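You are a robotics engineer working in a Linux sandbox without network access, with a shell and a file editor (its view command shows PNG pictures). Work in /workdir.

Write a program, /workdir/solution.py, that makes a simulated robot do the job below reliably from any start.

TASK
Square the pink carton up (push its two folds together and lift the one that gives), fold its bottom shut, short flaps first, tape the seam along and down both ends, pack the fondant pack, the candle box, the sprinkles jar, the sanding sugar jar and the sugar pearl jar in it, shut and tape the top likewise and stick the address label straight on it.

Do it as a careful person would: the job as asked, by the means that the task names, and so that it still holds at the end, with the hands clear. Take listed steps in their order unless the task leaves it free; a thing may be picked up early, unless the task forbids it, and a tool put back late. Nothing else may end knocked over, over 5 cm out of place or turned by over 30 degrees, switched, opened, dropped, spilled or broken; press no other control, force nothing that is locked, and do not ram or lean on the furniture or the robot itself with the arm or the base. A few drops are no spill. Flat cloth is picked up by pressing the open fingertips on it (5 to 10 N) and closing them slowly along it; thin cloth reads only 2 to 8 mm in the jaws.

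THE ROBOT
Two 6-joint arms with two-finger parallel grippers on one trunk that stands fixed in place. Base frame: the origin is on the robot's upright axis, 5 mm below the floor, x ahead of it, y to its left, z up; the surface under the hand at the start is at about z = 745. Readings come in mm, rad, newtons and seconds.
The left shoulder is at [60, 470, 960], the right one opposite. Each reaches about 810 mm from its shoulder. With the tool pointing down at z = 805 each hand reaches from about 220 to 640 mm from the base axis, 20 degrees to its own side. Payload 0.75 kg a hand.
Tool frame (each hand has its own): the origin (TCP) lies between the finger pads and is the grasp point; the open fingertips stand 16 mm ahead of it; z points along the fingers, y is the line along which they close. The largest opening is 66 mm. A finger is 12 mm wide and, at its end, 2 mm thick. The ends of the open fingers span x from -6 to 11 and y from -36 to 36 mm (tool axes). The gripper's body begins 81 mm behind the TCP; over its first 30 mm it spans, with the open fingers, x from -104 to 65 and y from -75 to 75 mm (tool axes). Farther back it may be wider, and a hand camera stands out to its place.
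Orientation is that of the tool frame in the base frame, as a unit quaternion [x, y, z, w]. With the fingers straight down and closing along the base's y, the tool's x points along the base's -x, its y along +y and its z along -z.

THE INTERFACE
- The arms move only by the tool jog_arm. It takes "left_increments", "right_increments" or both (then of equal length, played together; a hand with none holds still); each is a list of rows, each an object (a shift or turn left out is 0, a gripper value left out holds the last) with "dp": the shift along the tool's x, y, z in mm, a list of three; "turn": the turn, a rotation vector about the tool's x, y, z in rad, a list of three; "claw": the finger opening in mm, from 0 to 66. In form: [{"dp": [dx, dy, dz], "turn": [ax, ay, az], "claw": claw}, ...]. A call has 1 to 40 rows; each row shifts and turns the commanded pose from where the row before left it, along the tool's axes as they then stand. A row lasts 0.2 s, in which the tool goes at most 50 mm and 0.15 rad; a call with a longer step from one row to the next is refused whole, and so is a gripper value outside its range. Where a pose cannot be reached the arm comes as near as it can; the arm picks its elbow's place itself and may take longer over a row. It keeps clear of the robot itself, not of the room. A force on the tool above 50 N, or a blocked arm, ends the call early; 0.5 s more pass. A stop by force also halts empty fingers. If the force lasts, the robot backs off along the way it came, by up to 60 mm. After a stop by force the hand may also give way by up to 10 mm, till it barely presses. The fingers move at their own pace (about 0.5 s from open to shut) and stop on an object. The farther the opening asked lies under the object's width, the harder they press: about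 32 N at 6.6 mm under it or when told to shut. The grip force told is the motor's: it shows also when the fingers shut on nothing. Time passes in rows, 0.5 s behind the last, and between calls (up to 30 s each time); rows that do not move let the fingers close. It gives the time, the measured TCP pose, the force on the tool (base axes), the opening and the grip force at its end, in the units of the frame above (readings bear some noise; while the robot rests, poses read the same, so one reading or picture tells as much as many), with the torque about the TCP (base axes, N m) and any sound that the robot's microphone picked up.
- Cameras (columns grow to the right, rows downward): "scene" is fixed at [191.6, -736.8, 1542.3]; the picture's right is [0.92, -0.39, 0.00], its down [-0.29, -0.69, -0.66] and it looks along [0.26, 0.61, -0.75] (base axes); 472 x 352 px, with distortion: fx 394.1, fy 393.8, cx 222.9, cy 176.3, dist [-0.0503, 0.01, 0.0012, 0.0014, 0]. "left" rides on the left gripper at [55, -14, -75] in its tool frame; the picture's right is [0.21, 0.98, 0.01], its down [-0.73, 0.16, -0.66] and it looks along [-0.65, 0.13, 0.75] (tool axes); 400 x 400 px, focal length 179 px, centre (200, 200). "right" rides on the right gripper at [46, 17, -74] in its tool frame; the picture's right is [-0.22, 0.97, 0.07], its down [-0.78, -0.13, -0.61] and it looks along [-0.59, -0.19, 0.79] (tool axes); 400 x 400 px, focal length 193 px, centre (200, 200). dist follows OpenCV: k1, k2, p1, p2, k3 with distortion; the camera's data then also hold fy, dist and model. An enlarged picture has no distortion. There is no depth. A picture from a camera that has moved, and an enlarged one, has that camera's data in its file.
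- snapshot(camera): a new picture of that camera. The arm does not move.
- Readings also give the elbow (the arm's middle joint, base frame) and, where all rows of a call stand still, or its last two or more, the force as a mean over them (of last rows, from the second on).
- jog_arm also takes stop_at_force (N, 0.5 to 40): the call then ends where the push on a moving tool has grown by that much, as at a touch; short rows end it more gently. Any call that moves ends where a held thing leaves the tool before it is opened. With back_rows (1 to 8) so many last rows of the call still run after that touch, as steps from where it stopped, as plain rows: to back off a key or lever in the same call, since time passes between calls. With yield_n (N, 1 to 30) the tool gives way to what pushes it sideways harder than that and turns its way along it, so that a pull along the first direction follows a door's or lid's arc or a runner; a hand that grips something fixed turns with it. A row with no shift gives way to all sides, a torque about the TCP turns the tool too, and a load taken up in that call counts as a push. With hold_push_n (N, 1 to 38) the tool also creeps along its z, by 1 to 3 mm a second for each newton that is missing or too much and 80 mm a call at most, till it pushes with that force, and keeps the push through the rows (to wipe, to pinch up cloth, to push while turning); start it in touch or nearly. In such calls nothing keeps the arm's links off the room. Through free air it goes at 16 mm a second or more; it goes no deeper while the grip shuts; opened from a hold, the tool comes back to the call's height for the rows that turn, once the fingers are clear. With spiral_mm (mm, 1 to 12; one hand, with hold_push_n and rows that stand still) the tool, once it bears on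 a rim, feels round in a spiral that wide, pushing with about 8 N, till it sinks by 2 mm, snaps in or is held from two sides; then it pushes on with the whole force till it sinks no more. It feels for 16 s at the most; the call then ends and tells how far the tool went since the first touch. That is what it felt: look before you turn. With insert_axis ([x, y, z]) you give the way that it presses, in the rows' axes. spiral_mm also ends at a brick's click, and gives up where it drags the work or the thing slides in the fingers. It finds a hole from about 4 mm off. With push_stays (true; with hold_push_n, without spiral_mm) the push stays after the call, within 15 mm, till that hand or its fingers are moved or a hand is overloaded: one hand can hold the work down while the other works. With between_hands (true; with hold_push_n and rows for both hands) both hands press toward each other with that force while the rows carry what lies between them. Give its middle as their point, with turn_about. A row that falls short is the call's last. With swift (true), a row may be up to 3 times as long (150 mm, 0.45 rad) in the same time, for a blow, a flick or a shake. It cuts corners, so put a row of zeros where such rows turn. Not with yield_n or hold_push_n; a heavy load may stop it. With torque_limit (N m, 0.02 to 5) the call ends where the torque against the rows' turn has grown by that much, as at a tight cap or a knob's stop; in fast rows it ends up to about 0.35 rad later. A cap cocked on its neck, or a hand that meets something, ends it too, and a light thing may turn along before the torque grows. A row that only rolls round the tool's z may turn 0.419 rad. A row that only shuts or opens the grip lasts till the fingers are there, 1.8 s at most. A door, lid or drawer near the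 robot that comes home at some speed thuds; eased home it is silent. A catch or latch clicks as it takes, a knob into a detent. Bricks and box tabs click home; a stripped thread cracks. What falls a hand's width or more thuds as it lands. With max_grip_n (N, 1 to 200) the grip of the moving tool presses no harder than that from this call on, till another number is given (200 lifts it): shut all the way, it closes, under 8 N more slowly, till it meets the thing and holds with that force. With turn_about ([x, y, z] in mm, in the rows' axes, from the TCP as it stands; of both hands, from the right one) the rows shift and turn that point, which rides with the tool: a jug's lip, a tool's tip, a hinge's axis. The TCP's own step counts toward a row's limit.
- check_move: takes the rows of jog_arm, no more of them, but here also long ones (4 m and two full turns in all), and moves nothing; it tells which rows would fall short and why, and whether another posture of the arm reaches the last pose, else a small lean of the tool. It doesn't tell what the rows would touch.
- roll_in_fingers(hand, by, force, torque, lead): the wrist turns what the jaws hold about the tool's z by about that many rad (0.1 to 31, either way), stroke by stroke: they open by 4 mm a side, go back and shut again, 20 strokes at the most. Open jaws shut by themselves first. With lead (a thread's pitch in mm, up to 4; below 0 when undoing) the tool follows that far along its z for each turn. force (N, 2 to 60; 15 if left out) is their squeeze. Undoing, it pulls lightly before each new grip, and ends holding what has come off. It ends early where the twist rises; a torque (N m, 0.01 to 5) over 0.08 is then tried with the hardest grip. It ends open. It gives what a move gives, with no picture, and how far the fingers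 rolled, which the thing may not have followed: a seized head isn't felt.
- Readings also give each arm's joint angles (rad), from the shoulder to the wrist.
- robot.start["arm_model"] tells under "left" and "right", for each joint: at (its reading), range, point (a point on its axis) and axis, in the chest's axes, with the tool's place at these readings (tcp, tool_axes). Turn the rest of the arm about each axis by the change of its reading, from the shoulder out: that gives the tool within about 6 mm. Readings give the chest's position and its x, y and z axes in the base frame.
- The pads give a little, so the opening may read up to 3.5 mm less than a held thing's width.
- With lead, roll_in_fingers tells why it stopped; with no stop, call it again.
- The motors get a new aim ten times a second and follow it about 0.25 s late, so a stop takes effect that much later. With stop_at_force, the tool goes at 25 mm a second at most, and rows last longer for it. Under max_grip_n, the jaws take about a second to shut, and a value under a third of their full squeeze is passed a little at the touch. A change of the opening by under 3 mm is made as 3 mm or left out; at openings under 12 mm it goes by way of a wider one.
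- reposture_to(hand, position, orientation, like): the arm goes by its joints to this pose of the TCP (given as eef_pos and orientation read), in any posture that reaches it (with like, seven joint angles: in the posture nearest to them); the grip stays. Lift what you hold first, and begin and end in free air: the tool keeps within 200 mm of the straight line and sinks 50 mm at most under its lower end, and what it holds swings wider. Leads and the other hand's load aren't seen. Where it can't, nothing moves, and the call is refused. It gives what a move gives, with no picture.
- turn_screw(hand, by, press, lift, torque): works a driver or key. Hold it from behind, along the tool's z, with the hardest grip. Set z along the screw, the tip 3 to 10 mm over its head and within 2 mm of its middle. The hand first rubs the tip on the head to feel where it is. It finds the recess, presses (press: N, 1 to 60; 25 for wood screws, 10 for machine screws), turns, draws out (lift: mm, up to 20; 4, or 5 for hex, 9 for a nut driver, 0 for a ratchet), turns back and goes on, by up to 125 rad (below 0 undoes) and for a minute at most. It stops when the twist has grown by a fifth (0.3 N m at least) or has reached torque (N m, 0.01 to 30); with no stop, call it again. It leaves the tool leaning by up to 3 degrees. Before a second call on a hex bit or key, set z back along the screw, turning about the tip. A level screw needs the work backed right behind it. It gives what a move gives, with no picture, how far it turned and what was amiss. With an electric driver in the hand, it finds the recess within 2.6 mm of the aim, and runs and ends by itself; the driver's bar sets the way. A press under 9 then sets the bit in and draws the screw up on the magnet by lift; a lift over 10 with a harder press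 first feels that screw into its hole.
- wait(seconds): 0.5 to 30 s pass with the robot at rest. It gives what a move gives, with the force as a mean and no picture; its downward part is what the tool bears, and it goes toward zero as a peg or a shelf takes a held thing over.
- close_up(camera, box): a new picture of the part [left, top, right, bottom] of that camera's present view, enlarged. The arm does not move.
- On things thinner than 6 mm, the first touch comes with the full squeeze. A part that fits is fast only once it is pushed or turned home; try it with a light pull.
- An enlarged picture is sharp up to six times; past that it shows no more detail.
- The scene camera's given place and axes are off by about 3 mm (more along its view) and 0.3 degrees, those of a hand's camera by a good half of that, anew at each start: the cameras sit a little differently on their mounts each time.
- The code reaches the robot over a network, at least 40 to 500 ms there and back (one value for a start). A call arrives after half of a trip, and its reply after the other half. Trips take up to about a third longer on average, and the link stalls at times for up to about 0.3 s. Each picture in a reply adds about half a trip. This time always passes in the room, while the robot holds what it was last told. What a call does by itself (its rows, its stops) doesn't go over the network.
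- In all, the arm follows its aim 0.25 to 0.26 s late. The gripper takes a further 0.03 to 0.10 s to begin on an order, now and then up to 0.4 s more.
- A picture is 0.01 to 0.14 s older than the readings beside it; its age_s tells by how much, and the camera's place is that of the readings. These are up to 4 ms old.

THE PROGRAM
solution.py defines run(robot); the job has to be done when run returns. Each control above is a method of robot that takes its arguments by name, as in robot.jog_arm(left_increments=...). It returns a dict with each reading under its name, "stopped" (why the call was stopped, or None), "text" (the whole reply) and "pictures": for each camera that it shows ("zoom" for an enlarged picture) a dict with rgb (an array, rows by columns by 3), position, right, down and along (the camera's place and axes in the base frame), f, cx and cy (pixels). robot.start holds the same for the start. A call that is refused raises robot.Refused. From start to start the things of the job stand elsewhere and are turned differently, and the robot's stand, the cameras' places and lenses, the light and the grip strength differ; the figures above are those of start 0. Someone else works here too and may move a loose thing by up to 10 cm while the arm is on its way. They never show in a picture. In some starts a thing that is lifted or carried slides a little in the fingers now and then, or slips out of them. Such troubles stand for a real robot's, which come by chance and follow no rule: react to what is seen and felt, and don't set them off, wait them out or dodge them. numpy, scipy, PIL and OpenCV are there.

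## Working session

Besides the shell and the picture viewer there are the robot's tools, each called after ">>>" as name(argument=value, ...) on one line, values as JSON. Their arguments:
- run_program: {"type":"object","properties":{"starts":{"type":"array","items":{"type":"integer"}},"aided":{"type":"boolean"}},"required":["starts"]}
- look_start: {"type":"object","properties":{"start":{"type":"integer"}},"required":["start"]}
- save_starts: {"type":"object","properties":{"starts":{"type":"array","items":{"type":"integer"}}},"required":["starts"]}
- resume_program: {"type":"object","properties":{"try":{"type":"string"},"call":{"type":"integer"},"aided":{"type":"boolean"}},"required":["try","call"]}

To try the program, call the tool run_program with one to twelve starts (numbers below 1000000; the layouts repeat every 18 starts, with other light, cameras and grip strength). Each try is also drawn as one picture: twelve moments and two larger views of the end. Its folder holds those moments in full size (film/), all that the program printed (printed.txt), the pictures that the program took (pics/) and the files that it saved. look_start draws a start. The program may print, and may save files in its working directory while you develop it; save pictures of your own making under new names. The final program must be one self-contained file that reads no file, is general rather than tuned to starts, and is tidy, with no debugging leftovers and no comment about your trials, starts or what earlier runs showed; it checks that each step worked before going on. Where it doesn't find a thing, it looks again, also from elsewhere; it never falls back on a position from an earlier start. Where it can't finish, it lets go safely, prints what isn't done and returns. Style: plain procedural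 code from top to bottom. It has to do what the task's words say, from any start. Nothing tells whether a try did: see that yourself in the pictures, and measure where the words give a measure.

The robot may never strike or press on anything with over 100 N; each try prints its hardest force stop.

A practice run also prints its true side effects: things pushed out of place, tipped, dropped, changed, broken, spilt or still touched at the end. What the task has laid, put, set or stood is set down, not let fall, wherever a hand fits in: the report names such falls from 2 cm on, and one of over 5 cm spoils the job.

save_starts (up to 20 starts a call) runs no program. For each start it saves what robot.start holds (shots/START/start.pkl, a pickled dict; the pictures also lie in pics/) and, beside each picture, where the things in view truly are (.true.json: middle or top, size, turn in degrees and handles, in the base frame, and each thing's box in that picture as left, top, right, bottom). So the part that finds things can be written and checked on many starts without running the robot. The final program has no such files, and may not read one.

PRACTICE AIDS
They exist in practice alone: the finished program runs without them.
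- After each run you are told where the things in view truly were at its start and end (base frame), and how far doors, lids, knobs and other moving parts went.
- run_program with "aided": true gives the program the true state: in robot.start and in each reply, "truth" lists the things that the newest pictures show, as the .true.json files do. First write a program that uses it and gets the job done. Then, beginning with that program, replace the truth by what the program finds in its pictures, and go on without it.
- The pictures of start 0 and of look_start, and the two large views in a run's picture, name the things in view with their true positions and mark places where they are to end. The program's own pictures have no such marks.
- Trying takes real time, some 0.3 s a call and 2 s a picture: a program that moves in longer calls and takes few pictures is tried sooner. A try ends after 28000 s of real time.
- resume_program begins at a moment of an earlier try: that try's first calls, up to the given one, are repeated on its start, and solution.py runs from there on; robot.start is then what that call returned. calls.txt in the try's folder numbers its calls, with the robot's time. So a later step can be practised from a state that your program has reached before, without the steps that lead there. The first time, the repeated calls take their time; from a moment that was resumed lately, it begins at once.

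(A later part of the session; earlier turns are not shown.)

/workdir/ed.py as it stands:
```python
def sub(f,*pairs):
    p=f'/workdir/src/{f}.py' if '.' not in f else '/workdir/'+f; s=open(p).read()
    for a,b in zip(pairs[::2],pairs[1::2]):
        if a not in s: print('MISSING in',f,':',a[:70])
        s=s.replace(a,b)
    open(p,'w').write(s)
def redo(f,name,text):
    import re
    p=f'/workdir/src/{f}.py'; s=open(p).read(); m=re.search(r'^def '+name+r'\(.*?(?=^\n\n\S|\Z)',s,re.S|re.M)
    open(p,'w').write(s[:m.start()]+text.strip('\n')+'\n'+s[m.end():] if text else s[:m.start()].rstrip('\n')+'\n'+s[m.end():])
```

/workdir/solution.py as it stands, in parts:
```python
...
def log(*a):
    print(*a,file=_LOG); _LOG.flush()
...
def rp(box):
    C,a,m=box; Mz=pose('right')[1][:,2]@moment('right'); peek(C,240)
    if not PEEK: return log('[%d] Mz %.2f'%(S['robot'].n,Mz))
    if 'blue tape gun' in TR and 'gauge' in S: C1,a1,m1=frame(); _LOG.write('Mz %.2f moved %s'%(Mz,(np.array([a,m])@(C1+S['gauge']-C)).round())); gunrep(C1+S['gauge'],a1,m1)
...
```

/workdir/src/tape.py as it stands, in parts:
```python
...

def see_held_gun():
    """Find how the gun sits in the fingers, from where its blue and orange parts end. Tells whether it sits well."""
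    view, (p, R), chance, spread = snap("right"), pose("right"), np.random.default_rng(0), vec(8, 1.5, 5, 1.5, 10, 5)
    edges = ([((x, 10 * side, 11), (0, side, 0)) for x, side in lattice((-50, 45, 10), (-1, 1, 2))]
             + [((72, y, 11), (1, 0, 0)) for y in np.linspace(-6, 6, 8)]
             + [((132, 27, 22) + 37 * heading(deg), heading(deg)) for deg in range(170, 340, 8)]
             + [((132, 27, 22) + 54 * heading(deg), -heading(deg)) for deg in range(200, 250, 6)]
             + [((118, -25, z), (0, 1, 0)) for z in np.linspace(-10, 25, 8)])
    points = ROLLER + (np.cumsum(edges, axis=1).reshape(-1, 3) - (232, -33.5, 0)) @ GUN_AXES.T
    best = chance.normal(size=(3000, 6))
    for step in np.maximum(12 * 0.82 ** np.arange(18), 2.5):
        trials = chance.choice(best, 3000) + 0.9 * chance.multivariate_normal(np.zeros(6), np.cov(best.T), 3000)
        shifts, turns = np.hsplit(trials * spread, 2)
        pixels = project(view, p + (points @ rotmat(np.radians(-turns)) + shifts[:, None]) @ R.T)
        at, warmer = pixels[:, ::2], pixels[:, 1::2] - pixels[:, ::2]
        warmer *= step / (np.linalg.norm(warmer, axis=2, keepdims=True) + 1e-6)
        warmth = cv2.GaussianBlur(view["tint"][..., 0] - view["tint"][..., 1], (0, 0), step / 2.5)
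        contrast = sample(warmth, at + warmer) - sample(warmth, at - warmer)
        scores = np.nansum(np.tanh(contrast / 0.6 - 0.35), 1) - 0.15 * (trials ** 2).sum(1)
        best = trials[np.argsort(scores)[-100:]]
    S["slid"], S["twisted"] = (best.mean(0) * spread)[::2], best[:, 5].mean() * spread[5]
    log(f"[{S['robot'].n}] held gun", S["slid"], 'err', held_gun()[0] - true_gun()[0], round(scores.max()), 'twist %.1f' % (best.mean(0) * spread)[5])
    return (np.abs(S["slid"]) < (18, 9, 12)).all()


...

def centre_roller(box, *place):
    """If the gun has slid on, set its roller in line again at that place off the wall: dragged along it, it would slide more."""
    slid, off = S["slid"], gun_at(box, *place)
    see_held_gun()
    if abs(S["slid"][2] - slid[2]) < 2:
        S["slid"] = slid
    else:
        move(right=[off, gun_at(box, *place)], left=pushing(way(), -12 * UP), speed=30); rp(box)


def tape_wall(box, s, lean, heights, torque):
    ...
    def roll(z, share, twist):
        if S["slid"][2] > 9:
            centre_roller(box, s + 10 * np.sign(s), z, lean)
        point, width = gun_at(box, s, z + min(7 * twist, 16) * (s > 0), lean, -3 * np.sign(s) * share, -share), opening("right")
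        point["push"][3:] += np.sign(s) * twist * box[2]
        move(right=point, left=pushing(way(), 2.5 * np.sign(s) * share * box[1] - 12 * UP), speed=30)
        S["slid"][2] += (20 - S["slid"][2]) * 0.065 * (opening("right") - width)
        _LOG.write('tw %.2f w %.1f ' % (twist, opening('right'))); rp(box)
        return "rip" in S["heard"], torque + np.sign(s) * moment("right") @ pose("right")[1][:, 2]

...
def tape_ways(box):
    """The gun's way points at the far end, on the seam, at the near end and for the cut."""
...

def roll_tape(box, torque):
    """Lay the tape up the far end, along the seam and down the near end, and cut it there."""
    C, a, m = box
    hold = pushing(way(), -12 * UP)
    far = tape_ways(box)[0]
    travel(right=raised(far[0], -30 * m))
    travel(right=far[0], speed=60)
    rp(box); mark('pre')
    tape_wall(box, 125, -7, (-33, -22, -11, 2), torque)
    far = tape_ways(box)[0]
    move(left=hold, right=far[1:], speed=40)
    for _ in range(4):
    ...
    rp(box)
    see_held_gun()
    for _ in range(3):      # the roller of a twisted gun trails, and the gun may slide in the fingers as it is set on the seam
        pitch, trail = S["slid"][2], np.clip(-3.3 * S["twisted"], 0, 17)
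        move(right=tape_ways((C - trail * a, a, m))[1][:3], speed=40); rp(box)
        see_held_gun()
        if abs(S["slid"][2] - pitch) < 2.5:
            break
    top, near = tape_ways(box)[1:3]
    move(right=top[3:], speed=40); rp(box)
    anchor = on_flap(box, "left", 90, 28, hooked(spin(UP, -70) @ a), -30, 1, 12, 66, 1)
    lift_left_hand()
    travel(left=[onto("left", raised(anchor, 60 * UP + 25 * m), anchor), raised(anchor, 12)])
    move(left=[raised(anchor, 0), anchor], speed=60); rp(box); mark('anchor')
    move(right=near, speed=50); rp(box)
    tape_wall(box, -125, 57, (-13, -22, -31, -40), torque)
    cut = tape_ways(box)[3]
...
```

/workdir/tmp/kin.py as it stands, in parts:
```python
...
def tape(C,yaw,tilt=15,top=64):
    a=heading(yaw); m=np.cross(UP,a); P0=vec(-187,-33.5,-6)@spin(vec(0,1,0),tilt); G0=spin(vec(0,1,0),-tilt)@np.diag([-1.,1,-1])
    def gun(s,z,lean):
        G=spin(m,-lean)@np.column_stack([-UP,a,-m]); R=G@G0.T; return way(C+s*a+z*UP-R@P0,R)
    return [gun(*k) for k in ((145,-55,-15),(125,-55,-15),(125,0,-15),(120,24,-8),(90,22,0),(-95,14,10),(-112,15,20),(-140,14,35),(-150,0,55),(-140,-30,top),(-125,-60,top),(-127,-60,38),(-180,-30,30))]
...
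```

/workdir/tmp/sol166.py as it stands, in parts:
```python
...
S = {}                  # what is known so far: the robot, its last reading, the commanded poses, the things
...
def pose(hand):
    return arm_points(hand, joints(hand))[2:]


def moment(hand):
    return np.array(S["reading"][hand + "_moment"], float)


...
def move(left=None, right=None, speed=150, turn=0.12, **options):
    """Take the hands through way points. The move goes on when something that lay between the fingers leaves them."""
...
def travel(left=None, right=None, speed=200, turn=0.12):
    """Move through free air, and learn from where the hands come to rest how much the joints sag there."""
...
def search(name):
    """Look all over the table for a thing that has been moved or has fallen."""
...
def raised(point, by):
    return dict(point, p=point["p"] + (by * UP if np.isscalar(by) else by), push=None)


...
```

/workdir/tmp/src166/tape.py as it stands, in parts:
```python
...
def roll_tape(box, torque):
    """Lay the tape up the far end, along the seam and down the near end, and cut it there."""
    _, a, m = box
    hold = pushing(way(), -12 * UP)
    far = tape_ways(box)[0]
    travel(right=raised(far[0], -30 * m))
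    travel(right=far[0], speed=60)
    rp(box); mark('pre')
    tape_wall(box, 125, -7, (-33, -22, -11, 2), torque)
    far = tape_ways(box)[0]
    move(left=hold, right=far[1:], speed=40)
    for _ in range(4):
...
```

```bash
cd /workdir && cat > tmp/e.py <<'EOF'
from ed import *
s=open('src/tape.py').read()
a=s.index('    see_held_gun()\n    for _ in range(3):      # the roller'); b=s.index('    top, near = tape_ways')
s=s[:a]+'    set_roller_down(box)\n'+s[b:]
open('src/tape.py','w').write(s)
sub('tape','''def roll_tape(''','''def set_roller_down(box):
    """Set the roller on the seam's far end. It trails if the gun has twisted, and the gun may slide as it comes to bear."""
    (C, a, m), misses = box, 0
    see_held_gun()
    for _ in range(4):
        pitch, trail = S["slid"][2], np.clip(-3.3 * S["twisted"], 0, 17) + 10 * misses
        move(right=tape_ways((C - trail * a, a, m))[1][:3], speed=40); rp(box)
        see_held_gun()
        if wrist_twist() < -0.45:       # it has come down behind the edge
            misses += 1
            log('RETRY behind the edge')
            travel(right=raised(tape_ways(box)[0][-1], 6), speed=40)
        elif abs(S["slid"][2] - pitch) < 2.5:
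            return


def roll_tape(''','''    C, a, m = box
    hold = pushing''','''    _, a, m = box
    hold = pushing''',
'''np.sign(s) * moment("right") @ pose("right")[1][:, 2]''','''np.sign(s) * wrist_twist()''',
'''def centre_roller(''','''def wrist_twist():
    return moment("right") @ pose("right")[1][:, 2]


def centre_roller(''')
EOF
PYTHONPATH=. python3 tmp/e.py; python3 - <<'EOF'
import glob,re,numpy as np
v=[]
for f in glob.glob('/workdir/runs/1[3-7]*/log.txt'):
    L=[l for l in open(f) if 'Mz' in l or 'held gun' in l or 'MARK' in l]; k=0
    for i,l in enumerate(L):
        if 'MARK pre' in l: k=1
        elif 'MARK' in l: k=0
        elif 'held gun' in l and k:
            k+=1
            if k>2 and 'tw' not in L[i-1] and 'Mz' in L[i-1] and '173_' not in f and '172_' not in f: v.append((float(re.search(r'Mz (-?[\d.]+)',L[i-1])[1]),f.split('/')[3]))
print(len(v),sorted(v)[:14],np.percentile([x[0] for x in v],[10,50,90]))
EOF
python3 strip.py && cp solution.py tmp/sol177.py && diff tmp/sol166.py solution.py
```

```text
64 [(-0.84, '167_start150'), (-0.55, '171_start149'), (-0.32, '148_start73'), (-0.31, '148_start75'), (-0.09, '148_start75'), (0.09, '148_start75'), (0.11, '148_start73'), (0.16, '171_start125'), (0.2, '174_start110'), (0.2, '176_start110'), (0.21, '148_start75'), (0.21, '171_start110'), (0.22, '167_start150'), (0.23, '167_start150')] [0.125 0.35  0.497]
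unused globals set()
S keys used once ['gun home']
2278 lines; longest 139 ; over 140: 0
1851c1851
< GUN_POINTS = ROLLER + np.vstack([lattice((-154, -46, 3), (6, 114, 3), (-28, 28, 2)),
---
> GUN_POINTS = ROLLER + np.vstack([lattice((-154, -46, 3), (6, 114, 3), (-28, 28, 2)), lattice((-302, -202, 5), (23, 44, 2), (-11, 11, 2)),
1906c1906,1908
<     ways, S["slid"] = gun_ways(S["swing"], 12)[::-1], np.zeros(3)
---
>     ways, pitch = gun_ways(S["swing"], 12)[::-1], S.pop("slid", (0, 0, 0))[2]
>     righted = [dict(point, R=point["R"] @ spin(vec(0, 1, 0), min(14 - pitch, 0))) for point in ways]
>     ways = righted if reaches("right", raised(righted[0], 115), *righted, raised(righted[-1], 120)) else ways
1926,1927c1928,1930
<              + [((72.5, y, 11), (1, 0, 0)) for y in np.linspace(-6, 6, 8)]
<              + [((132, 27, 22) + 37.5 * heading(deg), heading(deg)) for deg in range(170, 340, 8)]
---
>              + [((72, y, 11), (1, 0, 0)) for y in np.linspace(-6, 6, 8)]
>              + [((132, 27, 22) + 37 * heading(deg), heading(deg)) for deg in range(170, 340, 8)]
>              + [((132, 27, 22) + 54 * heading(deg), -heading(deg)) for deg in range(200, 250, 6)]
1938c1941,1942
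<         scores = np.nansum(np.tanh((sample(warmth, at + warmer) - sample(warmth, at - warmer)) / 0.6), 1) - 0.15 * (trials ** 2).sum(1)
---
>         contrast = sample(warmth, at + warmer) - sample(warmth, at - warmer)
>         scores = np.nansum(np.tanh(contrast / 0.6 - 0.35), 1) - 0.15 * (trials ** 2).sum(1)
1940c1944
<     S["slid"] = (best.mean(0) * spread)[::2]
---
>     S["slid"], S["twisted"] = (best.mean(0) * spread)[::2], best[:, 5].mean() * spread[5]
1956c1960
<     for skew in range(15):
---
>     for skew in range(25):
1973a1978,1991
> def wrist_twist():
>     return moment("right") @ pose("right")[1][:, 2]
> 
> 
> def centre_roller(box, *place):
>     """If the gun has slid on, set its roller in line again at that place off the wall: dragged along it, it would slide more."""
>     slid, off = S["slid"], gun_at(box, *place)
>     see_held_gun()
>     if abs(S["slid"][2] - slid[2]) < 2:
>         S["slid"] = slid
>     else:
>         move(right=[off, gun_at(box, *place)], left=pushing(way(), -12 * UP), speed=30)
> 
> 
1979a1998,1999
>         if S["slid"][2] > 9:
>             centre_roller(box, s + 10 * np.sign(s), z, lean)
1984c2004
<         return "rip" in S["heard"], torque + np.sign(s) * moment("right") @ pose("right")[1][:, 2]
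---
>         return "rip" in S["heard"], torque + np.sign(s) * wrist_twist()
1998c2018
<         ((100, 40, 0), (94, 28, 0), (93, 14, 0, 0, -6), (80, 14, 0, -1, -8), (40, 14, 0, -1, -9)),
---
>         ((100, 40, 0), (94, 28, 0), (93, 14, 0, 0, -6), (74, 14, 0, -1, -8), (40, 14, 0, -1, -9)),
2013a2034,2048
> def set_roller_down(box):
>     """Set the roller on the seam's far end. It trails if the gun has twisted, and the gun may slide as it comes to bear."""
>     (C, a, m), misses = box, 0
>     see_held_gun()
>     for _ in range(4):
>         pitch, trail = S["slid"][2], np.clip(-3.3 * S["twisted"], 0, 17) + 10 * misses
>         move(right=tape_ways((C - trail * a, a, m))[1][:3], speed=40)
>         see_held_gun()
>         if wrist_twist() < -0.45:       # it has come down behind the edge
>             misses += 1
>             travel(right=raised(tape_ways(box)[0][-1], 6), speed=40)
>         elif abs(S["slid"][2] - pitch) < 2.5:
>             return
> 
> 
2027,2033c2062
<     see_held_gun()
<     for _ in range(3):      # the gun may slide in the fingers as it is set on the seam
<         pitch = S["slid"][2]
<         move(right=tape_ways(box)[1][:3], speed=40)
<         see_held_gun()
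<         if abs(S["slid"][2] - pitch) < 2.5:
<             break
---
>     set_roller_down(box)
```

```bash
cd /workdir && sed -i 's/if wrist_twist() < -0.45:       #/if wrist_twist() < -0.2:        #/' src/tape.py && python3 strip.py && cp solution.py tmp/sol177.py
```

```text
unused globals set()
S keys used once ['gun home']
2278 lines; longest 139 ; over 140: 0
```

>>> run_program(starts=[153,154,155,156,157,158,159,160,161,162,163,164])

```text
start 153: the program ran to its end; ended at 1320 s after 689 calls; force stops 0; side effects: none; picture: runs/177_start153/film.png
truly, at the start (base frame, mm): pink carton middle [425.0, -63.0, 740.0], turned -88.0 degrees; fondant pack middle [375.0, 172.0, 755.0], turned -84.0 degrees; pink carton inside top [380.0, -64.0, 817.0], turned -88.0 degrees; candle box middle [498.0, 151.0, 751.0], turned 51.0 degrees; sprinkles jar middle [570.0, 39.0, 773.0], turned 97.0 degrees; sanding sugar jar middle [391.0, 341.0, 773.0], turned 51.0 degrees; sugar pearl jar middle [522.0, 279.0, 773.0], turned 36.0 degrees; address label middle [623.0, 199.0, 814.0], turned -99.0 degrees; pink carton left bottom flap middle [339.0, -31.0, 747.0], turned to 0.0 degrees (shut 90.0, open 0.0); pink carton front bottom flap middle [336.0, -66.0, 740.0], turned to 0.0 degrees (shut 90.0, open 0.0); pink carton left wall middle [423.0, -28.0, 747.0], turned to 2.0 degrees (shut 90.0, open 0.0); pink carton back bottom flap middle [341.0, -216.0, 750.0], turned to 0.0 degrees (shut 90.0, open 0.0); pink carton left top flap middle [508.0, -25.0, 747.0], turned to 0.0 degrees (shut 90.0, open 0.0); pink carton back wall middle [430.0, -213.0, 750.0], turned to 178.0 degrees (shut 90.0, open 0.0); pink carton front top flap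 middle [513.0, -60.0, 740.0], turned to 0.0 degrees (shut 90.0, open 0.0); pink carton back top flap middle [519.0, -209.0, 750.0], turned to 0.0 degrees (shut 90.0, open 0.0)
truly, at the end (base frame, mm): pink carton middle [406.0, -241.0, 791.0], turned 163.0 degrees; address label middle [438.0, -159.0, 844.0], turned -106.0 degrees; pink carton front top flap middle [417.0, -205.0, 842.0], turned to 90.2 degrees (shut 90.0, open 0.0); pink carton right top flap middle [360.0, -149.0, 838.0], turned to 90.0 degrees (shut 90.0, open 0.0); pink carton back top flap middle [445.0, -133.0, 842.0], turned to 90.3 degrees (shut 90.0, open 0.0); pink carton back wall middle [457.0, -96.0, 791.0], turned to 87.7 degrees (shut 90.0, open 0.0); pink carton right wall middle [324.0, -136.0, 791.0], turned to 92.3 degrees (shut 90.0, open 0.0); pink carton left top flap middle [502.0, -189.0, 838.0], turned to 90.0 degrees (shut 90.0, open 0.0); pink carton left wall middle [538.0, -201.0, 791.0], turned to 92.3 degrees (shut 90.0, open 0.0); label feeder middle [648.0, 195.0, 776.0], turned -99.0 degrees; blue tape gun middle [554.0, -465.0, 768.0], turned -17.0 degrees
truly, parts that move: pink carton left bottom flap turns from 90 (shut) to 0 (open) degrees: 0 at the start, -0.3 to 106.6 on the way, 89.7 at the end; pink carton front bottom flap turns from 90 (shut) to 0 (open) degrees: 0 at the start, -1.4 to 90.4 on the way, 90 at the end; pink carton left wall turns from 90 (shut) to 0 (open) degrees: 2 at the start, 2 to 135 on the way, 92.3 at the end; pink carton back bottom flap turns from 90 (shut) to 0 (open) degrees: 0 at the start, -0.6 to 90.3 on the way, 90 at the end; pink carton left top flap turns from 90 (shut) to 0 (open) degrees: 0 at the start, -94.5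 to 106.9 on the way, 90 at the end; pink carton back wall turns from 90 (shut) to 0 (open) degrees: 178 at the start, 45 to 178 on the way, 87.7 at the end; pink carton front top flap turns from 90 (shut) to 0 (open) degrees: 0 at the start, -98.5 to 90.3 on the way, 90.2 at the end; pink carton back top flap turns from 90 (shut) to 0 (open) degrees: 0 at the start, -111.3 to 90.3 on the way, 90.3 at the end
The carton is packed, taped and labelled.

start 154: the program ran to its end; ended at 1244 s after 691 calls; force stops 0; side effects: none; picture: runs/177_start154/film.png
truly, at the start (base frame, mm): pink carton middle [330.0, -201.0, 743.0], turned -78.0 degrees; fondant pack middle [322.0, 197.0, 757.0], turned 49.0 degrees; pink carton inside top [287.0, -211.0, 819.0], turned -78.0 degrees; candle box middle [306.0, 61.0, 753.0], turned -154.0 degrees; sprinkles jar middle [407.0, -33.0, 778.0], turned 5.0 degrees; sanding sugar jar middle [307.0, -49.0, 778.0], turned -102.0 degrees; sugar pearl jar middle [388.0, 42.0, 778.0], turned 39.0 degrees; address label middle [443.0, 153.0, 816.0], turned -95.0 degrees; label feeder middle [469.0, 150.0, 778.0], turned -95.0 degrees; pink carton left wall middle [323.0, -167.0, 749.0], turned to 2.0 degrees (shut 90.0, open 0.0); pink carton back wall middle [362.0, -347.0, 752.0], turned to 178.0 degrees (shut 90.0, open 0.0); pink carton left top flap middle [406.0, -149.0, 749.0], turned to 0.0 degrees (shut 90.0, open 0.0); pink carton front top flap middle [417.0, -182.0, 743.0], turned to 0.0 degrees (shut 90.0, open 0.0); pink carton left bottom flap middle [240.0, -185.0, 749.0], turned to 0.0 degrees (shut 90.0, open 0.0); pink carton front bottom flap middle [244.0, -220.0, 743.0], turned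 to 0.0 degrees (shut 90.0, open 0.0); pink carton back top flap middle [449.0, -329.0, 752.0], turned to 0.0 degrees (shut 90.0, open 0.0)
truly, at the end (base frame, mm): pink carton middle [349.0, -246.0, 793.0], turned 171.0 degrees; address label middle [363.0, -169.0, 846.0], turned -101.0 degrees; pink carton front top flap middle [356.0, -208.0, 844.0], turned to 90.3 degrees (shut 90.0, open 0.0); label feeder middle [469.0, 150.0, 778.0], turned -95.0 degrees; pink carton right top flap middle [289.0, -157.0, 840.0], turned to 90.0 degrees (shut 90.0, open 0.0); pink carton back top flap middle [367.0, -131.0, 844.0], turned to 90.3 degrees (shut 90.0, open 0.0); pink carton back wall middle [373.0, -94.0, 793.0], turned to 90.7 degrees (shut 90.0, open 0.0); pink carton left top flap middle [434.0, -182.0, 840.0], turned to 89.9 degrees (shut 90.0, open 0.0); pink carton right wall middle [251.0, -151.0, 793.0], turned to 89.3 degrees (shut 90.0, open 0.0); pink carton right bottom flap middle [289.0, -157.0, 746.0], turned to 89.7 degrees (shut 90.0, open 0.0); pink carton left wall middle [472.0, -188.0, 793.0], turned to 89.3 degrees (shut 90.0, open 0.0); blue tape gun middle [397.0, -625.0, 770.0], turned 53.0 degrees
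truly, parts that move: pink carton left wall turns from 90 (shut) to 0 (open) degrees: 2 at the start, 2 to 135 on the way, 89.3 at the end; pink carton back wall turns from 90 (shut) to 0 (open) degrees: 178 at the start, 45 to 178 on the way, 90.7 at the end; pink carton left top flap turns from 90 (shut) to 0 (open) degrees: 0 at the start, -90.9 to 103.2 on the way, 89.9 at the end; pink carton front top flap turns from 90 (shut) to 0 (open) degrees: 0 at the start, -100.4 to 90.3 on the way, 90.3 at the end; pink carton left bottom flap turns from 90 (shut) to 0 (open) degrees: 0 at the start, -0.2 to 104.4 on the way, 89.7 at the end; pink carton front bottom flap turns from 90 (shut) to 0 (open) degrees: 0 at the start, -1.4 to 90.3 on the way, 90 at the end; pink carton back top flap turns from 90 (shut) to 0 (open) degrees: 0 at the start, -109.5 to 90.3 on the way, 90.3 at the end; pink carton back bottom flap turns from 90 (shut) to 0 (open) degrees: 0 at the start, -2.6 to 90.3 on the way, 90 at the end
The carton is packed, taped and labelled.

start 155: the program ran to its end; ended at 1211 s after 689 calls; force stops 0; side effects: none; picture: runs/177_start155/film.png
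truly, at the start (base frame, mm): pink carton middle [394.0, -224.0, 737.0], turned -74.0 degrees; fondant pack middle [418.0, 166.0, 751.0], turned -23.0 degrees; pink carton inside top [351.0, -236.0, 813.0], turned -74.0 degrees; candle box middle [319.0, -23.0, 747.0], turned -115.0 degrees; sprinkles jar middle [515.0, -62.0, 767.0], turned 27.0 degrees; sanding sugar jar middle [628.0, -68.0, 767.0], turned 148.0 degrees; sugar pearl jar middle [419.0, -7.0, 767.0], turned 147.0 degrees; address label middle [549.0, 87.0, 810.0], turned -110.0 degrees; pink carton front top flap middle [479.0, -200.0, 737.0], turned to 0.0 degrees (shut 90.0, open 0.0); pink carton back wall middle [435.0, -368.0, 746.0], turned to 178.0 degrees (shut 90.0, open 0.0); pink carton back top flap middle [521.0, -344.0, 746.0], turned to 0.0 degrees (shut 90.0, open 0.0); pink carton left top flap middle [466.0, -167.0, 743.0], turned to 0.0 degrees (shut 90.0, open 0.0); pink carton left wall middle [384.0, -190.0, 743.0], turned to 2.0 degrees (shut 90.0, open 0.0); pink carton front bottom flap middle [308.0, -249.0, 737.0], turned to 0.0 degrees (shut 90.0, open 0.0); pink carton back bottom flap middle [350.0, -393.0, 746.0], turned to 0.0 degrees (shut 90.0, open 0.0); pink carton left bottom flap middle [303.0, -214.0, 743.0], turned to 0.0 degrees (shut 90.0, open 0.0)
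truly, at the end (base frame, mm): pink carton middle [389.0, -240.0, 787.0], turned 164.0 degrees; address label middle [423.0, -154.0, 840.0], turned -106.0 degrees; pink carton front top flap middle [400.0, -203.0, 838.0], turned to 90.2 degrees (shut 90.0, open 0.0); pink carton right top flap middle [342.0, -148.0, 834.0], turned to 90.0 degrees (shut 90.0, open 0.0); pink carton back top flap middle [427.0, -131.0, 838.0], turned to 90.3 degrees (shut 90.0, open 0.0); pink carton back wall middle [438.0, -94.0, 787.0], turned to 87.7 degrees (shut 90.0, open 0.0); pink carton right wall middle [306.0, -136.0, 787.0], turned to 92.3 degrees (shut 90.0, open 0.0); label feeder middle [574.0, 78.0, 772.0], turned -110.0 degrees; pink carton left top flap middle [485.0, -186.0, 834.0], turned to 90.0 degrees (shut 90.0, open 0.0); pink carton left wall middle [521.0, -198.0, 787.0], turned to 92.3 degrees (shut 90.0, open 0.0)
truly, parts that move: pink carton front top flap turns from 90 (shut) to 0 (open) degrees: 0 at the start, -99.3 to 90.3 on the way, 90.2 at the end; pink carton back wall turns from 90 (shut) to 0 (open) degrees: 178 at the start, 45 to 178 on the way, 87.7 at the end; pink carton back top flap turns from 90 (shut) to 0 (open) degrees: 0 at the start, -108.1 to 90.3 on the way, 90.3 at the end; pink carton left top flap turns from 90 (shut) to 0 (open) degrees: 0 at the start, -92.7 to 110.5 on the way, 90 at the end; pink carton left wall turns from 90 (shut) to 0 (open) degrees: 2 at the start, 2 to 135 on the way, 92.3 at the end; pink carton front bottom flap turns from 90 (shut) to 0 (open) degrees: 0 at the start, -1 to 90.3 on the way, 90 at the end; pink carton back bottom flap turns from 90 (shut) to 0 (open) degrees: 0 at the start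, 0 to 90.4 on the way, 90 at the end; pink carton left bottom flap turns from 90 (shut) to 0 (open) degrees: 0 at the start, -0.4 to 105.1 on the way, 89.7 at the end
The carton is packed, taped and labelled.

start 156: the program ran to its end; ended at 1274 s after 744 calls; force stops 1, the hardest at 56 N; side effects: none; picture: runs/177_start156/film.png
truly, at the start (base frame, mm): fondant pack middle [287.0, 55.0, 759.0], turned -98.0 degrees; pink carton inside top [417.0, -257.0, 821.0], turned 12.0 degrees; candle box middle [417.0, 138.0, 754.0], turned 78.0 degrees; sprinkles jar middle [345.0, 232.0, 776.0], turned -41.0 degrees; sanding sugar jar middle [465.0, 9.0, 776.0], turned -91.0 degrees; sugar pearl jar middle [488.0, 251.0, 776.0], turned 85.0 degrees; address label middle [573.0, 36.0, 817.0], turned -93.0 degrees; pink carton left top flap middle [356.0, -138.0, 750.0], turned to 0.0 degrees (shut 90.0, open 0.0); pink carton left wall middle [373.0, -221.0, 750.0], turned to 2.0 degrees (shut 90.0, open 0.0); pink carton front top flap middle [389.0, -127.0, 744.0], turned to 0.0 degrees (shut 90.0, open 0.0); pink carton left bottom flap middle [391.0, -304.0, 750.0], turned to 0.0 degrees (shut 90.0, open 0.0); pink carton front bottom flap middle [426.0, -301.0, 744.0], turned to 0.0 degrees (shut 90.0, open 0.0); pink carton back top flap middle [536.0, -96.0, 753.0], turned to 0.0 degrees (shut 90.0, open 0.0); pink carton back wall middle [554.0, -183.0, 753.0], turned to 178.0 degrees (shut 90.0, open 0.0)
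truly, at the end (base frame, mm): pink carton middle [387.0, -248.0, 794.0], turned 163.0 degrees; address label middle [417.0, -175.0, 847.0], turned -110.0 degrees; pink carton front top flap middle [399.0, -211.0, 845.0], turned to 90.3 degrees (shut 90.0, open 0.0); pink carton right top flap middle [340.0, -153.0, 841.0], turned to 90.0 degrees (shut 90.0, open 0.0); pink carton back top flap middle [422.0, -137.0, 845.0], turned to 90.3 degrees (shut 90.0, open 0.0); pink carton back wall middle [433.0, -101.0, 794.0], turned to 90.0 degrees (shut 90.0, open 0.0); pink carton right wall middle [303.0, -141.0, 794.0], turned to 90.0 degrees (shut 90.0, open 0.0); pink carton left top flap middle [481.0, -196.0, 841.0], turned to 90.0 degrees (shut 90.0, open 0.0); pink carton right bottom flap middle [340.0, -153.0, 748.0], turned to 89.7 degrees (shut 90.0, open 0.0); label feeder middle [599.0, 35.0, 780.0], turned -93.0 degrees; pink carton left wall middle [517.0, -207.0, 794.0], turned to 90.0 degrees (shut 90.0, open 0.0)
truly, parts that move: pink carton left top flap turns from 90 (shut) to 0 (open) degrees: 0 at the start, -95.1 to 107.1 on the way, 90 at the end; pink carton left wall turns from 90 (shut) to 0 (open) degrees: 2 at the start, 2 to 135 on the way, 90 at the end; pink carton front top flap turns from 90 (shut) to 0 (open) degrees: 0 at the start, -100.2 to 90.3 on the way, 90.3 at the end; pink carton left bottom flap turns from 90 (shut) to 0 (open) degrees: 0 at the start, -0.5 to 105.8 on the way, 89.7 at the end; pink carton front bottom flap turns from 90 (shut) to 0 (open) degrees: 0 at the start, -1.4 to 90.4 on the way, 90 at the end; pink carton back top flap turns from 90 (shut) to 0 (open) degrees: 0 at the start, -105.5 to 90.3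 on the way, 90.3 at the end; pink carton back wall turns from 90 (shut) to 0 (open) degrees: 178 at the start, 45 to 178 on the way, 90 at the end; pink carton back bottom flap turns from 90 (shut) to 0 (open) degrees: 0 at the start, -0.2 to 90.3 on the way, 90 at the end
The carton is packed, taped and labelled.

start 157: the program ran to its end; ended at 1543 s after 752 calls; force stops 0; side effects: none; picture: runs/177_start157/film.png
truly, at the start (base frame, mm): fondant pack middle [323.0, 158.0, 751.0], turned 14.0 degrees; pink carton inside top [478.0, -229.0, 813.0], turned -85.0 degrees; candle box middle [331.0, -73.0, 748.0], turned 103.0 degrees; sprinkles jar middle [430.0, -16.0, 772.0], turned -144.0 degrees; sanding sugar jar middle [472.0, 183.0, 772.0], turned 99.0 degrees; sugar pearl jar middle [385.0, 69.0, 772.0], turned -135.0 degrees; address label middle [540.0, 48.0, 810.0], turned -82.0 degrees; pink carton left bottom flap middle [435.0, -197.0, 743.0], turned to 0.0 degrees (shut 90.0, open 0.0); pink carton front bottom flap middle [434.0, -233.0, 737.0], turned to 0.0 degrees (shut 90.0, open 0.0); label feeder middle [566.0, 52.0, 772.0], turned -82.0 degrees; pink carton left wall middle [520.0, -190.0, 743.0], turned to 2.0 degrees (shut 90.0, open 0.0); pink carton back bottom flap middle [446.0, -382.0, 746.0], turned to 0.0 degrees (shut 90.0, open 0.0); pink carton right bottom flap middle [453.0, -417.0, 739.0], turned to -0.0 degrees (shut 90.0, open 0.0); pink carton back wall middle [535.0, -375.0, 746.0], turned to 178.0 degrees (shut 90.0, open 0.0); pink carton left top flap middle [604.0, -183.0, 743.0], turned to 0.0 degrees (shut 90.0, open 0.0); pink carton right wall middle [538.0, -410.0, 739.0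], turned to 2.0 degrees (shut 90.0, open 0.0)
truly, at the end (base frame, mm): pink carton middle [412.0, -255.0, 787.0], turned 163.0 degrees; address label middle [441.0, -181.0, 840.0], turned -109.0 degrees; pink carton front top flap middle [423.0, -219.0, 838.0], turned to 90.2 degrees (shut 90.0, open 0.0); pink carton right top flap middle [364.0, -160.0, 834.0], turned to 90.0 degrees (shut 90.0, open 0.0); pink carton right wall middle [327.0, -148.0, 787.0], turned to 89.5 degrees (shut 90.0, open 0.0); pink carton back top flap middle [445.0, -145.0, 838.0], turned to 90.3 degrees (shut 90.0, open 0.0); label feeder middle [566.0, 52.0, 772.0], turned -82.0 degrees; pink carton back wall middle [457.0, -108.0, 787.0], turned to 90.5 degrees (shut 90.0, open 0.0); pink carton left top flap middle [504.0, -204.0, 834.0], turned to 90.0 degrees (shut 90.0, open 0.0); pink carton left wall middle [541.0, -215.0, 787.0], turned to 89.5 degrees (shut 90.0, open 0.0)
truly, parts that move: pink carton left bottom flap turns from 90 (shut) to 0 (open) degrees: 0 at the start, -0.7 to 104.8 on the way, 89.7 at the end; pink carton front bottom flap turns from 90 (shut) to 0 (open) degrees: 0 at the start, -1.7 to 90.3 on the way, 90 at the end; pink carton left wall turns from 90 (shut) to 0 (open) degrees: 2 at the start, 2 to 107 on the way, 89.5 at the end; pink carton back bottom flap turns from 90 (shut) to 0 (open) degrees: 0 at the start, -2.2 to 90.3 on the way, 90 at the end; pink carton right bottom flap turns from 90 (shut) to 0 (open) degrees: -0 at the start, -0 to 156.8 on the way, 89.7 at the end; pink carton back wall turns from 90 (shut) to 0 (open) degrees: 178 at the start, 45 to 178 on the way, 90.5 at the end; pink carton left top flap turns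 from 90 (shut) to 0 (open) degrees: 0 at the start, -90.7 to 103.1 on the way, 90 at the end; pink carton right wall turns from 90 (shut) to 0 (open) degrees: 2 at the start, 2 to 135 on the way, 89.5 at the end
The carton is packed, taped and labelled.

start 158: the program ran to its end; ended at 1173 s after 693 calls; force stops 0; side effects: none; picture: runs/177_start158/film.png
truly, at the start (base frame, mm): pink carton middle [473.0, -90.0, 732.0], turned -79.0 degrees; fondant pack middle [280.0, 221.0, 746.0], turned -92.0 degrees; pink carton inside top [429.0, -98.0, 809.0], turned -79.0 degrees; candle box middle [330.0, 50.0, 742.0], turned -164.0 degrees; sprinkles jar middle [558.0, 78.0, 764.0], turned 86.0 degrees; sanding sugar jar middle [363.0, 173.0, 764.0], turned -157.0 degrees; sugar pearl jar middle [389.0, 277.0, 764.0], turned -97.0 degrees; address label middle [533.0, 176.0, 806.0], turned -83.0 degrees; pink carton left bottom flap middle [383.0, -71.0, 739.0], turned to 0.0 degrees (shut 90.0, open 0.0); pink carton front bottom flap middle [385.0, -106.0, 732.0], turned to 0.0 degrees (shut 90.0, open 0.0); pink carton left wall middle [466.0, -55.0, 739.0], turned to 2.0 degrees (shut 90.0, open 0.0); label feeder middle [558.0, 179.0, 768.0], turned -83.0 degrees; pink carton back bottom flap middle [413.0, -254.0, 742.0], turned to 0.0 degrees (shut 90.0, open 0.0); pink carton left top flap middle [550.0, -40.0, 739.0], turned to 0.0 degrees (shut 90.0, open 0.0); pink carton back wall middle [500.0, -237.0, 742.0], turned to 178.0 degrees (shut 90.0, open 0.0); pink carton front top flap middle [560.0, -74.0, 732.0], turned to 0.0 degrees (shut 90.0, open 0.0)
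truly, at the end (base frame, mm): pink carton middle [410.0, -242.0, 783.0], turned 166.0 degrees; address label middle [438.0, -150.0, 836.0], turned -104.0 degrees; pink carton front top flap middle [419.0, -205.0, 834.0], turned to 90.2 degrees (shut 90.0, open 0.0); pink carton right top flap middle [356.0, -148.0, 830.0], turned to 90.0 degrees (shut 90.0, open 0.0); pink carton back top flap middle [435.0, -129.0, 834.0], turned to 90.3 degrees (shut 90.0, open 0.0); label feeder middle [558.0, 179.0, 768.0], turned -84.0 degrees; pink carton back wall middle [444.0, -92.0, 783.0], turned to 91.5 degrees (shut 90.0, open 0.0); pink carton right wall middle [319.0, -139.0, 783.0], turned to 88.5 degrees (shut 90.0, open 0.0); pink carton left top flap middle [498.0, -186.0, 830.0], turned to 90.0 degrees (shut 90.0, open 0.0); pink carton left wall middle [535.0, -195.0, 783.0], turned to 88.5 degrees (shut 90.0, open 0.0); blue tape gun middle [537.0, -523.0, 760.0], turned 12.0 degrees
truly, parts that move: pink carton left bottom flap turns from 90 (shut) to 0 (open) degrees: 0 at the start, 0 to 110.1 on the way, 89.7 at the end; pink carton front bottom flap turns from 90 (shut) to 0 (open) degrees: 0 at the start, -1.4 to 90.3 on the way, 90 at the end; pink carton left wall turns from 90 (shut) to 0 (open) degrees: 2 at the start, 2 to 135 on the way, 88.5 at the end; pink carton back bottom flap turns from 90 (shut) to 0 (open) degrees: 0 at the start, -2.9 to 90.3 on the way, 90 at the end; pink carton left top flap turns from 90 (shut) to 0 (open) degrees: 0 at the start, -94 to 108 on the way, 90 at the end; pink carton back wall turns from 90 (shut) to 0 (open) degrees: 178 at the start, 45 to 178 on the way, 91.5 at the end; pink carton front top flap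 turns from 90 (shut) to 0 (open) degrees: 0 at the start, -97.3 to 90.3 on the way, 90.2 at the end; pink carton back top flap turns from 90 (shut) to 0 (open) degrees: 0 at the start, -112.8 to 90.3 on the way, 90.3 at the end
The carton is packed, taped and labelled.

start 159: the program ran to its end; ended at 1287 s after 713 calls; force stops 0; side effects: none; picture: runs/177_start159/film.png
truly, at the start (base frame, mm): fondant pack middle [389.0, 227.0, 749.0], turned 123.0 degrees; pink carton inside top [442.0, -212.0, 811.0], turned -107.0 degrees; candle box middle [366.0, 110.0, 744.0], turned 145.0 degrees; sprinkles jar middle [599.0, 181.0, 768.0], turned -33.0 degrees; sanding sugar jar middle [572.0, -87.0, 768.0], turned 169.0 degrees; sugar pearl jar middle [514.0, -96.0, 768.0], turned -19.0 degrees; address label middle [595.0, 52.0, 807.0], turned -94.0 degrees; pink carton left bottom flap middle [413.0, -166.0, 741.0], turned to 0.0 degrees (shut 90.0, open 0.0); pink carton front bottom flap middle [400.0, -199.0, 734.0], turned to 0.0 degrees (shut 90.0, open 0.0); pink carton back bottom flap middle [356.0, -342.0, 743.0], turned to 0.0 degrees (shut 90.0, open 0.0); pink carton left wall middle [495.0, -191.0, 741.0], turned to 2.0 degrees (shut 90.0, open 0.0); pink carton back wall middle [441.0, -368.0, 743.0], turned to 178.0 degrees (shut 90.0, open 0.0); pink carton right bottom flap middle [350.0, -377.0, 737.0], turned to -0.0 degrees (shut 90.0, open 0.0); pink carton right wall middle [431.0, -402.0, 737.0], turned to 2.0 degrees (shut 90.0, open 0.0); pink carton left top flap middle [576.0, -216.0, 741.0], turned to 0.0 degrees (shut 90.0, open 0.0); pink carton front top flap middle [570.0, -250.0, 734.0], turned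 to 0.0 degrees (shut 90.0, open 0.0)
truly, at the end (base frame, mm): pink carton middle [400.0, -245.0, 785.0], turned 166.0 degrees; address label middle [436.0, -145.0, 837.0], turned -103.0 degrees; pink carton front top flap middle [410.0, -208.0, 835.0], turned to 90.2 degrees (shut 90.0, open 0.0); pink carton right top flap middle [349.0, -153.0, 831.0], turned to 90.0 degrees (shut 90.0, open 0.0); pink carton back top flap middle [432.0, -134.0, 835.0], turned to 90.3 degrees (shut 90.0, open 0.0); pink carton back wall middle [442.0, -97.0, 785.0], turned to 88.6 degrees (shut 90.0, open 0.0); pink carton right wall middle [313.0, -143.0, 785.0], turned to 91.4 degrees (shut 90.0, open 0.0); pink carton left top flap middle [493.0, -188.0, 831.0], turned to 90.0 degrees (shut 90.0, open 0.0); label feeder middle [621.0, 50.0, 770.0], turned -94.0 degrees; pink carton left wall middle [529.0, -199.0, 785.0], turned to 91.4 degrees (shut 90.0, open 0.0); blue tape gun middle [476.0, -614.0, 761.0], turned 22.0 degrees
truly, parts that move: pink carton left bottom flap turns from 90 (shut) to 0 (open) degrees: 0 at the start, -0.2 to 105.1 on the way, 89.7 at the end; pink carton front bottom flap turns from 90 (shut) to 0 (open) degrees: 0 at the start, -1.4 to 90.3 on the way, 90 at the end; pink carton back bottom flap turns from 90 (shut) to 0 (open) degrees: 0 at the start, -2.6 to 90.3 on the way, 90 at the end; pink carton left wall turns from 90 (shut) to 0 (open) degrees: 2 at the start, 2 to 135 on the way, 91.4 at the end; pink carton back wall turns from 90 (shut) to 0 (open) degrees: 178 at the start, 45 to 178 on the way, 88.6 at the end; pink carton right bottom flap turns from 90 (shut) to 0 (open) degrees: -0 at the start, -0 to 155.2 on the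 way, 89.7 at the end; pink carton right wall turns from 90 (shut) to 0 (open) degrees: 2 at the start, 2 to 135 on the way, 91.4 at the end; pink carton left top flap turns from 90 (shut) to 0 (open) degrees: 0 at the start, -93.8 to 104.5 on the way, 90 at the end
The carton is packed, taped and labelled.

start 160: the program ran to its end; ended at 1281 s after 776 calls; force stops 0; side effects: none; picture: runs/177_start160/film.png
truly, at the start (base frame, mm): pink carton middle [411.0, -195.0, 749.0], turned -95.0 degrees; fondant pack middle [431.0, 40.0, 764.0], turned -167.0 degrees; pink carton inside top [367.0, -191.0, 826.0], turned -95.0 degrees; candle box middle [553.0, 25.0, 759.0], turned 20.0 degrees; sprinkles jar middle [324.0, 0.0, 781.0], turned 46.0 degrees; sanding sugar jar middle [340.0, 153.0, 781.0], turned -125.0 degrees; sugar pearl jar middle [424.0, 273.0, 781.0], turned -120.0 degrees; address label middle [548.0, 162.0, 822.0], turned -95.0 degrees; pink carton left bottom flap middle [330.0, -152.0, 755.0], turned to 0.0 degrees (shut 90.0, open 0.0); pink carton front bottom flap middle [323.0, -187.0, 749.0], turned to 0.0 degrees (shut 90.0, open 0.0); label feeder middle [574.0, 160.0, 785.0], turned -95.0 degrees; pink carton left wall middle [414.0, -160.0, 755.0], turned to 2.0 degrees (shut 90.0, open 0.0); pink carton back bottom flap middle [309.0, -336.0, 758.0], turned to 0.0 degrees (shut 90.0, open 0.0); pink carton left top flap middle [499.0, -167.0, 755.0], turned to 0.0 degrees (shut 90.0, open 0.0); pink carton back wall middle [398.0, -344.0, 758.0], turned to 178.0 degrees (shut 90.0, open 0.0); pink carton right bottom flap middle [310.0, -371.0, 751.0], turned to -0.0 degrees (shut 90.0, open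 0.0)
truly, at the end (base frame, mm): pink carton middle [395.0, -243.0, 799.0], turned 164.0 degrees; address label middle [429.0, -155.0, 852.0], turned -105.0 degrees; pink carton front top flap middle [405.0, -206.0, 850.0], turned to 90.2 degrees (shut 90.0, open 0.0); pink carton right top flap middle [347.0, -150.0, 846.0], turned to 90.0 degrees (shut 90.0, open 0.0); pink carton back top flap middle [432.0, -133.0, 850.0], turned to 90.3 degrees (shut 90.0, open 0.0); pink carton back wall middle [442.0, -96.0, 799.0], turned to 88.2 degrees (shut 90.0, open 0.0); label feeder middle [573.0, 161.0, 785.0], turned -95.0 degrees; pink carton right wall middle [311.0, -138.0, 799.0], turned to 91.8 degrees (shut 90.0, open 0.0); pink carton left top flap middle [490.0, -189.0, 846.0], turned to 90.0 degrees (shut 90.0, open 0.0); pink carton left wall middle [526.0, -201.0, 799.0], turned to 91.8 degrees (shut 90.0, open 0.0)
truly, parts that move: pink carton left bottom flap turns from 90 (shut) to 0 (open) degrees: 0 at the start, -0.2 to 104.2 on the way, 89.7 at the end; pink carton front bottom flap turns from 90 (shut) to 0 (open) degrees: 0 at the start, -1.4 to 90.3 on the way, 90 at the end; pink carton left wall turns from 90 (shut) to 0 (open) degrees: 2 at the start, 2 to 135 on the way, 91.8 at the end; pink carton back bottom flap turns from 90 (shut) to 0 (open) degrees: 0 at the start, -1.3 to 90.3 on the way, 90 at the end; pink carton left top flap turns from 90 (shut) to 0 (open) degrees: 0 at the start, -95.4 to 108.2 on the way, 90 at the end; pink carton back wall turns from 90 (shut) to 0 (open) degrees: 178 at the start, 45 to 178 on the way, 88.2 at the end; pink carton right bottom flap turns from 90 (shut) to 0 (open) degrees: -0 at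 the start, -0 to 159.6 on the way, 89.7 at the end; pink carton right wall turns from 90 (shut) to 0 (open) degrees: 2 at the start, 2 to 135 on the way, 91.8 at the end
The carton is packed, taped and labelled.

start 161: the program ran to its end; ended at 1180 s after 633 calls; force stops 0; side effects: none; picture: runs/177_start161/film.png
truly, at the start (base frame, mm): pink carton middle [375.0, -167.0, 735.0], turned -69.0 degrees; fondant pack middle [277.0, 55.0, 749.0], turned -88.0 degrees; pink carton inside top [333.0, -182.0, 812.0], turned -69.0 degrees; candle box middle [285.0, 232.0, 746.0], turned 36.0 degrees; sprinkles jar middle [388.0, 297.0, 767.0], turned -170.0 degrees; sanding sugar jar middle [401.0, 43.0, 767.0], turned 103.0 degrees; sugar pearl jar middle [505.0, 5.0, 767.0], turned -114.0 degrees; address label middle [545.0, 165.0, 808.0], turned -98.0 degrees; pink carton left bottom flap middle [283.0, -164.0, 742.0], turned to 0.0 degrees (shut 90.0, open 0.0); label feeder middle [570.0, 161.0, 771.0], turned -98.0 degrees; pink carton left wall middle [363.0, -134.0, 742.0], turned to 2.0 degrees (shut 90.0, open 0.0); pink carton front bottom flap middle [292.0, -198.0, 735.0], turned to 0.0 degrees (shut 90.0, open 0.0); pink carton left top flap middle [442.0, -104.0, 742.0], turned to 0.0 degrees (shut 90.0, open 0.0); pink carton front top flap middle [458.0, -135.0, 735.0], turned to 0.0 degrees (shut 90.0, open 0.0); pink carton back bottom flap middle [345.0, -338.0, 744.0], turned to 0.0 degrees (shut 90.0, open 0.0); pink carton back wall middle [428.0, -307.0, 744.0], turned to 178.0 degrees (shut 90.0, open 0.0)
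truly, at the end (base frame, mm): pink carton middle [400.0, -238.0, 786.0], turned 166.0 degrees; address label middle [430.0, -152.0, 838.0], turned -104.0 degrees; pink carton front top flap middle [409.0, -201.0, 836.0], turned to 90.2 degrees (shut 90.0, open 0.0); pink carton right top flap middle [350.0, -148.0, 832.0], turned to 90.0 degrees (shut 90.0, open 0.0); pink carton back top flap middle [434.0, -127.0, 836.0], turned to 90.3 degrees (shut 90.0, open 0.0); pink carton back wall middle [443.0, -90.0, 786.0], turned to 87.6 degrees (shut 90.0, open 0.0); label feeder middle [570.0, 161.0, 771.0], turned -98.0 degrees; pink carton right wall middle [313.0, -137.0, 786.0], turned to 92.4 degrees (shut 90.0, open 0.0); pink carton left top flap middle [493.0, -180.0, 832.0], turned to 90.0 degrees (shut 90.0, open 0.0); blue tape gun middle [464.0, -570.0, 762.0], turned -31.0 degrees; pink carton left wall middle [530.0, -191.0, 786.0], turned to 92.4 degrees (shut 90.0, open 0.0)
truly, parts that move: pink carton left bottom flap turns from 90 (shut) to 0 (open) degrees: 0 at the start, -0.2 to 106 on the way, 89.7 at the end; pink carton left wall turns from 90 (shut) to 0 (open) degrees: 2 at the start, 2 to 135 on the way, 92.4 at the end; pink carton front bottom flap turns from 90 (shut) to 0 (open) degrees: 0 at the start, -1 to 90.3 on the way, 90 at the end; pink carton left top flap turns from 90 (shut) to 0 (open) degrees: 0 at the start, -94.9 to 108.3 on the way, 90 at the end; pink carton front top flap turns from 90 (shut) to 0 (open) degrees: 0 at the start, -100.1 to 90.3 on the way, 90.2 at the end; pink carton back bottom flap turns from 90 (shut) to 0 (open) degrees: 0 at the start, -2.8 to 90.3 on the way, 90 at the end; pink carton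 back wall turns from 90 (shut) to 0 (open) degrees: 178 at the start, 45 to 178 on the way, 87.6 at the end; pink carton back top flap turns from 90 (shut) to 0 (open) degrees: 0 at the start, -108.4 to 90.3 on the way, 90.3 at the end
The carton is packed, taped and labelled.

start 162: the program ran to its end; ended at 1252 s after 736 calls; force stops 0; side effects: none; picture: runs/177_start162/film.png
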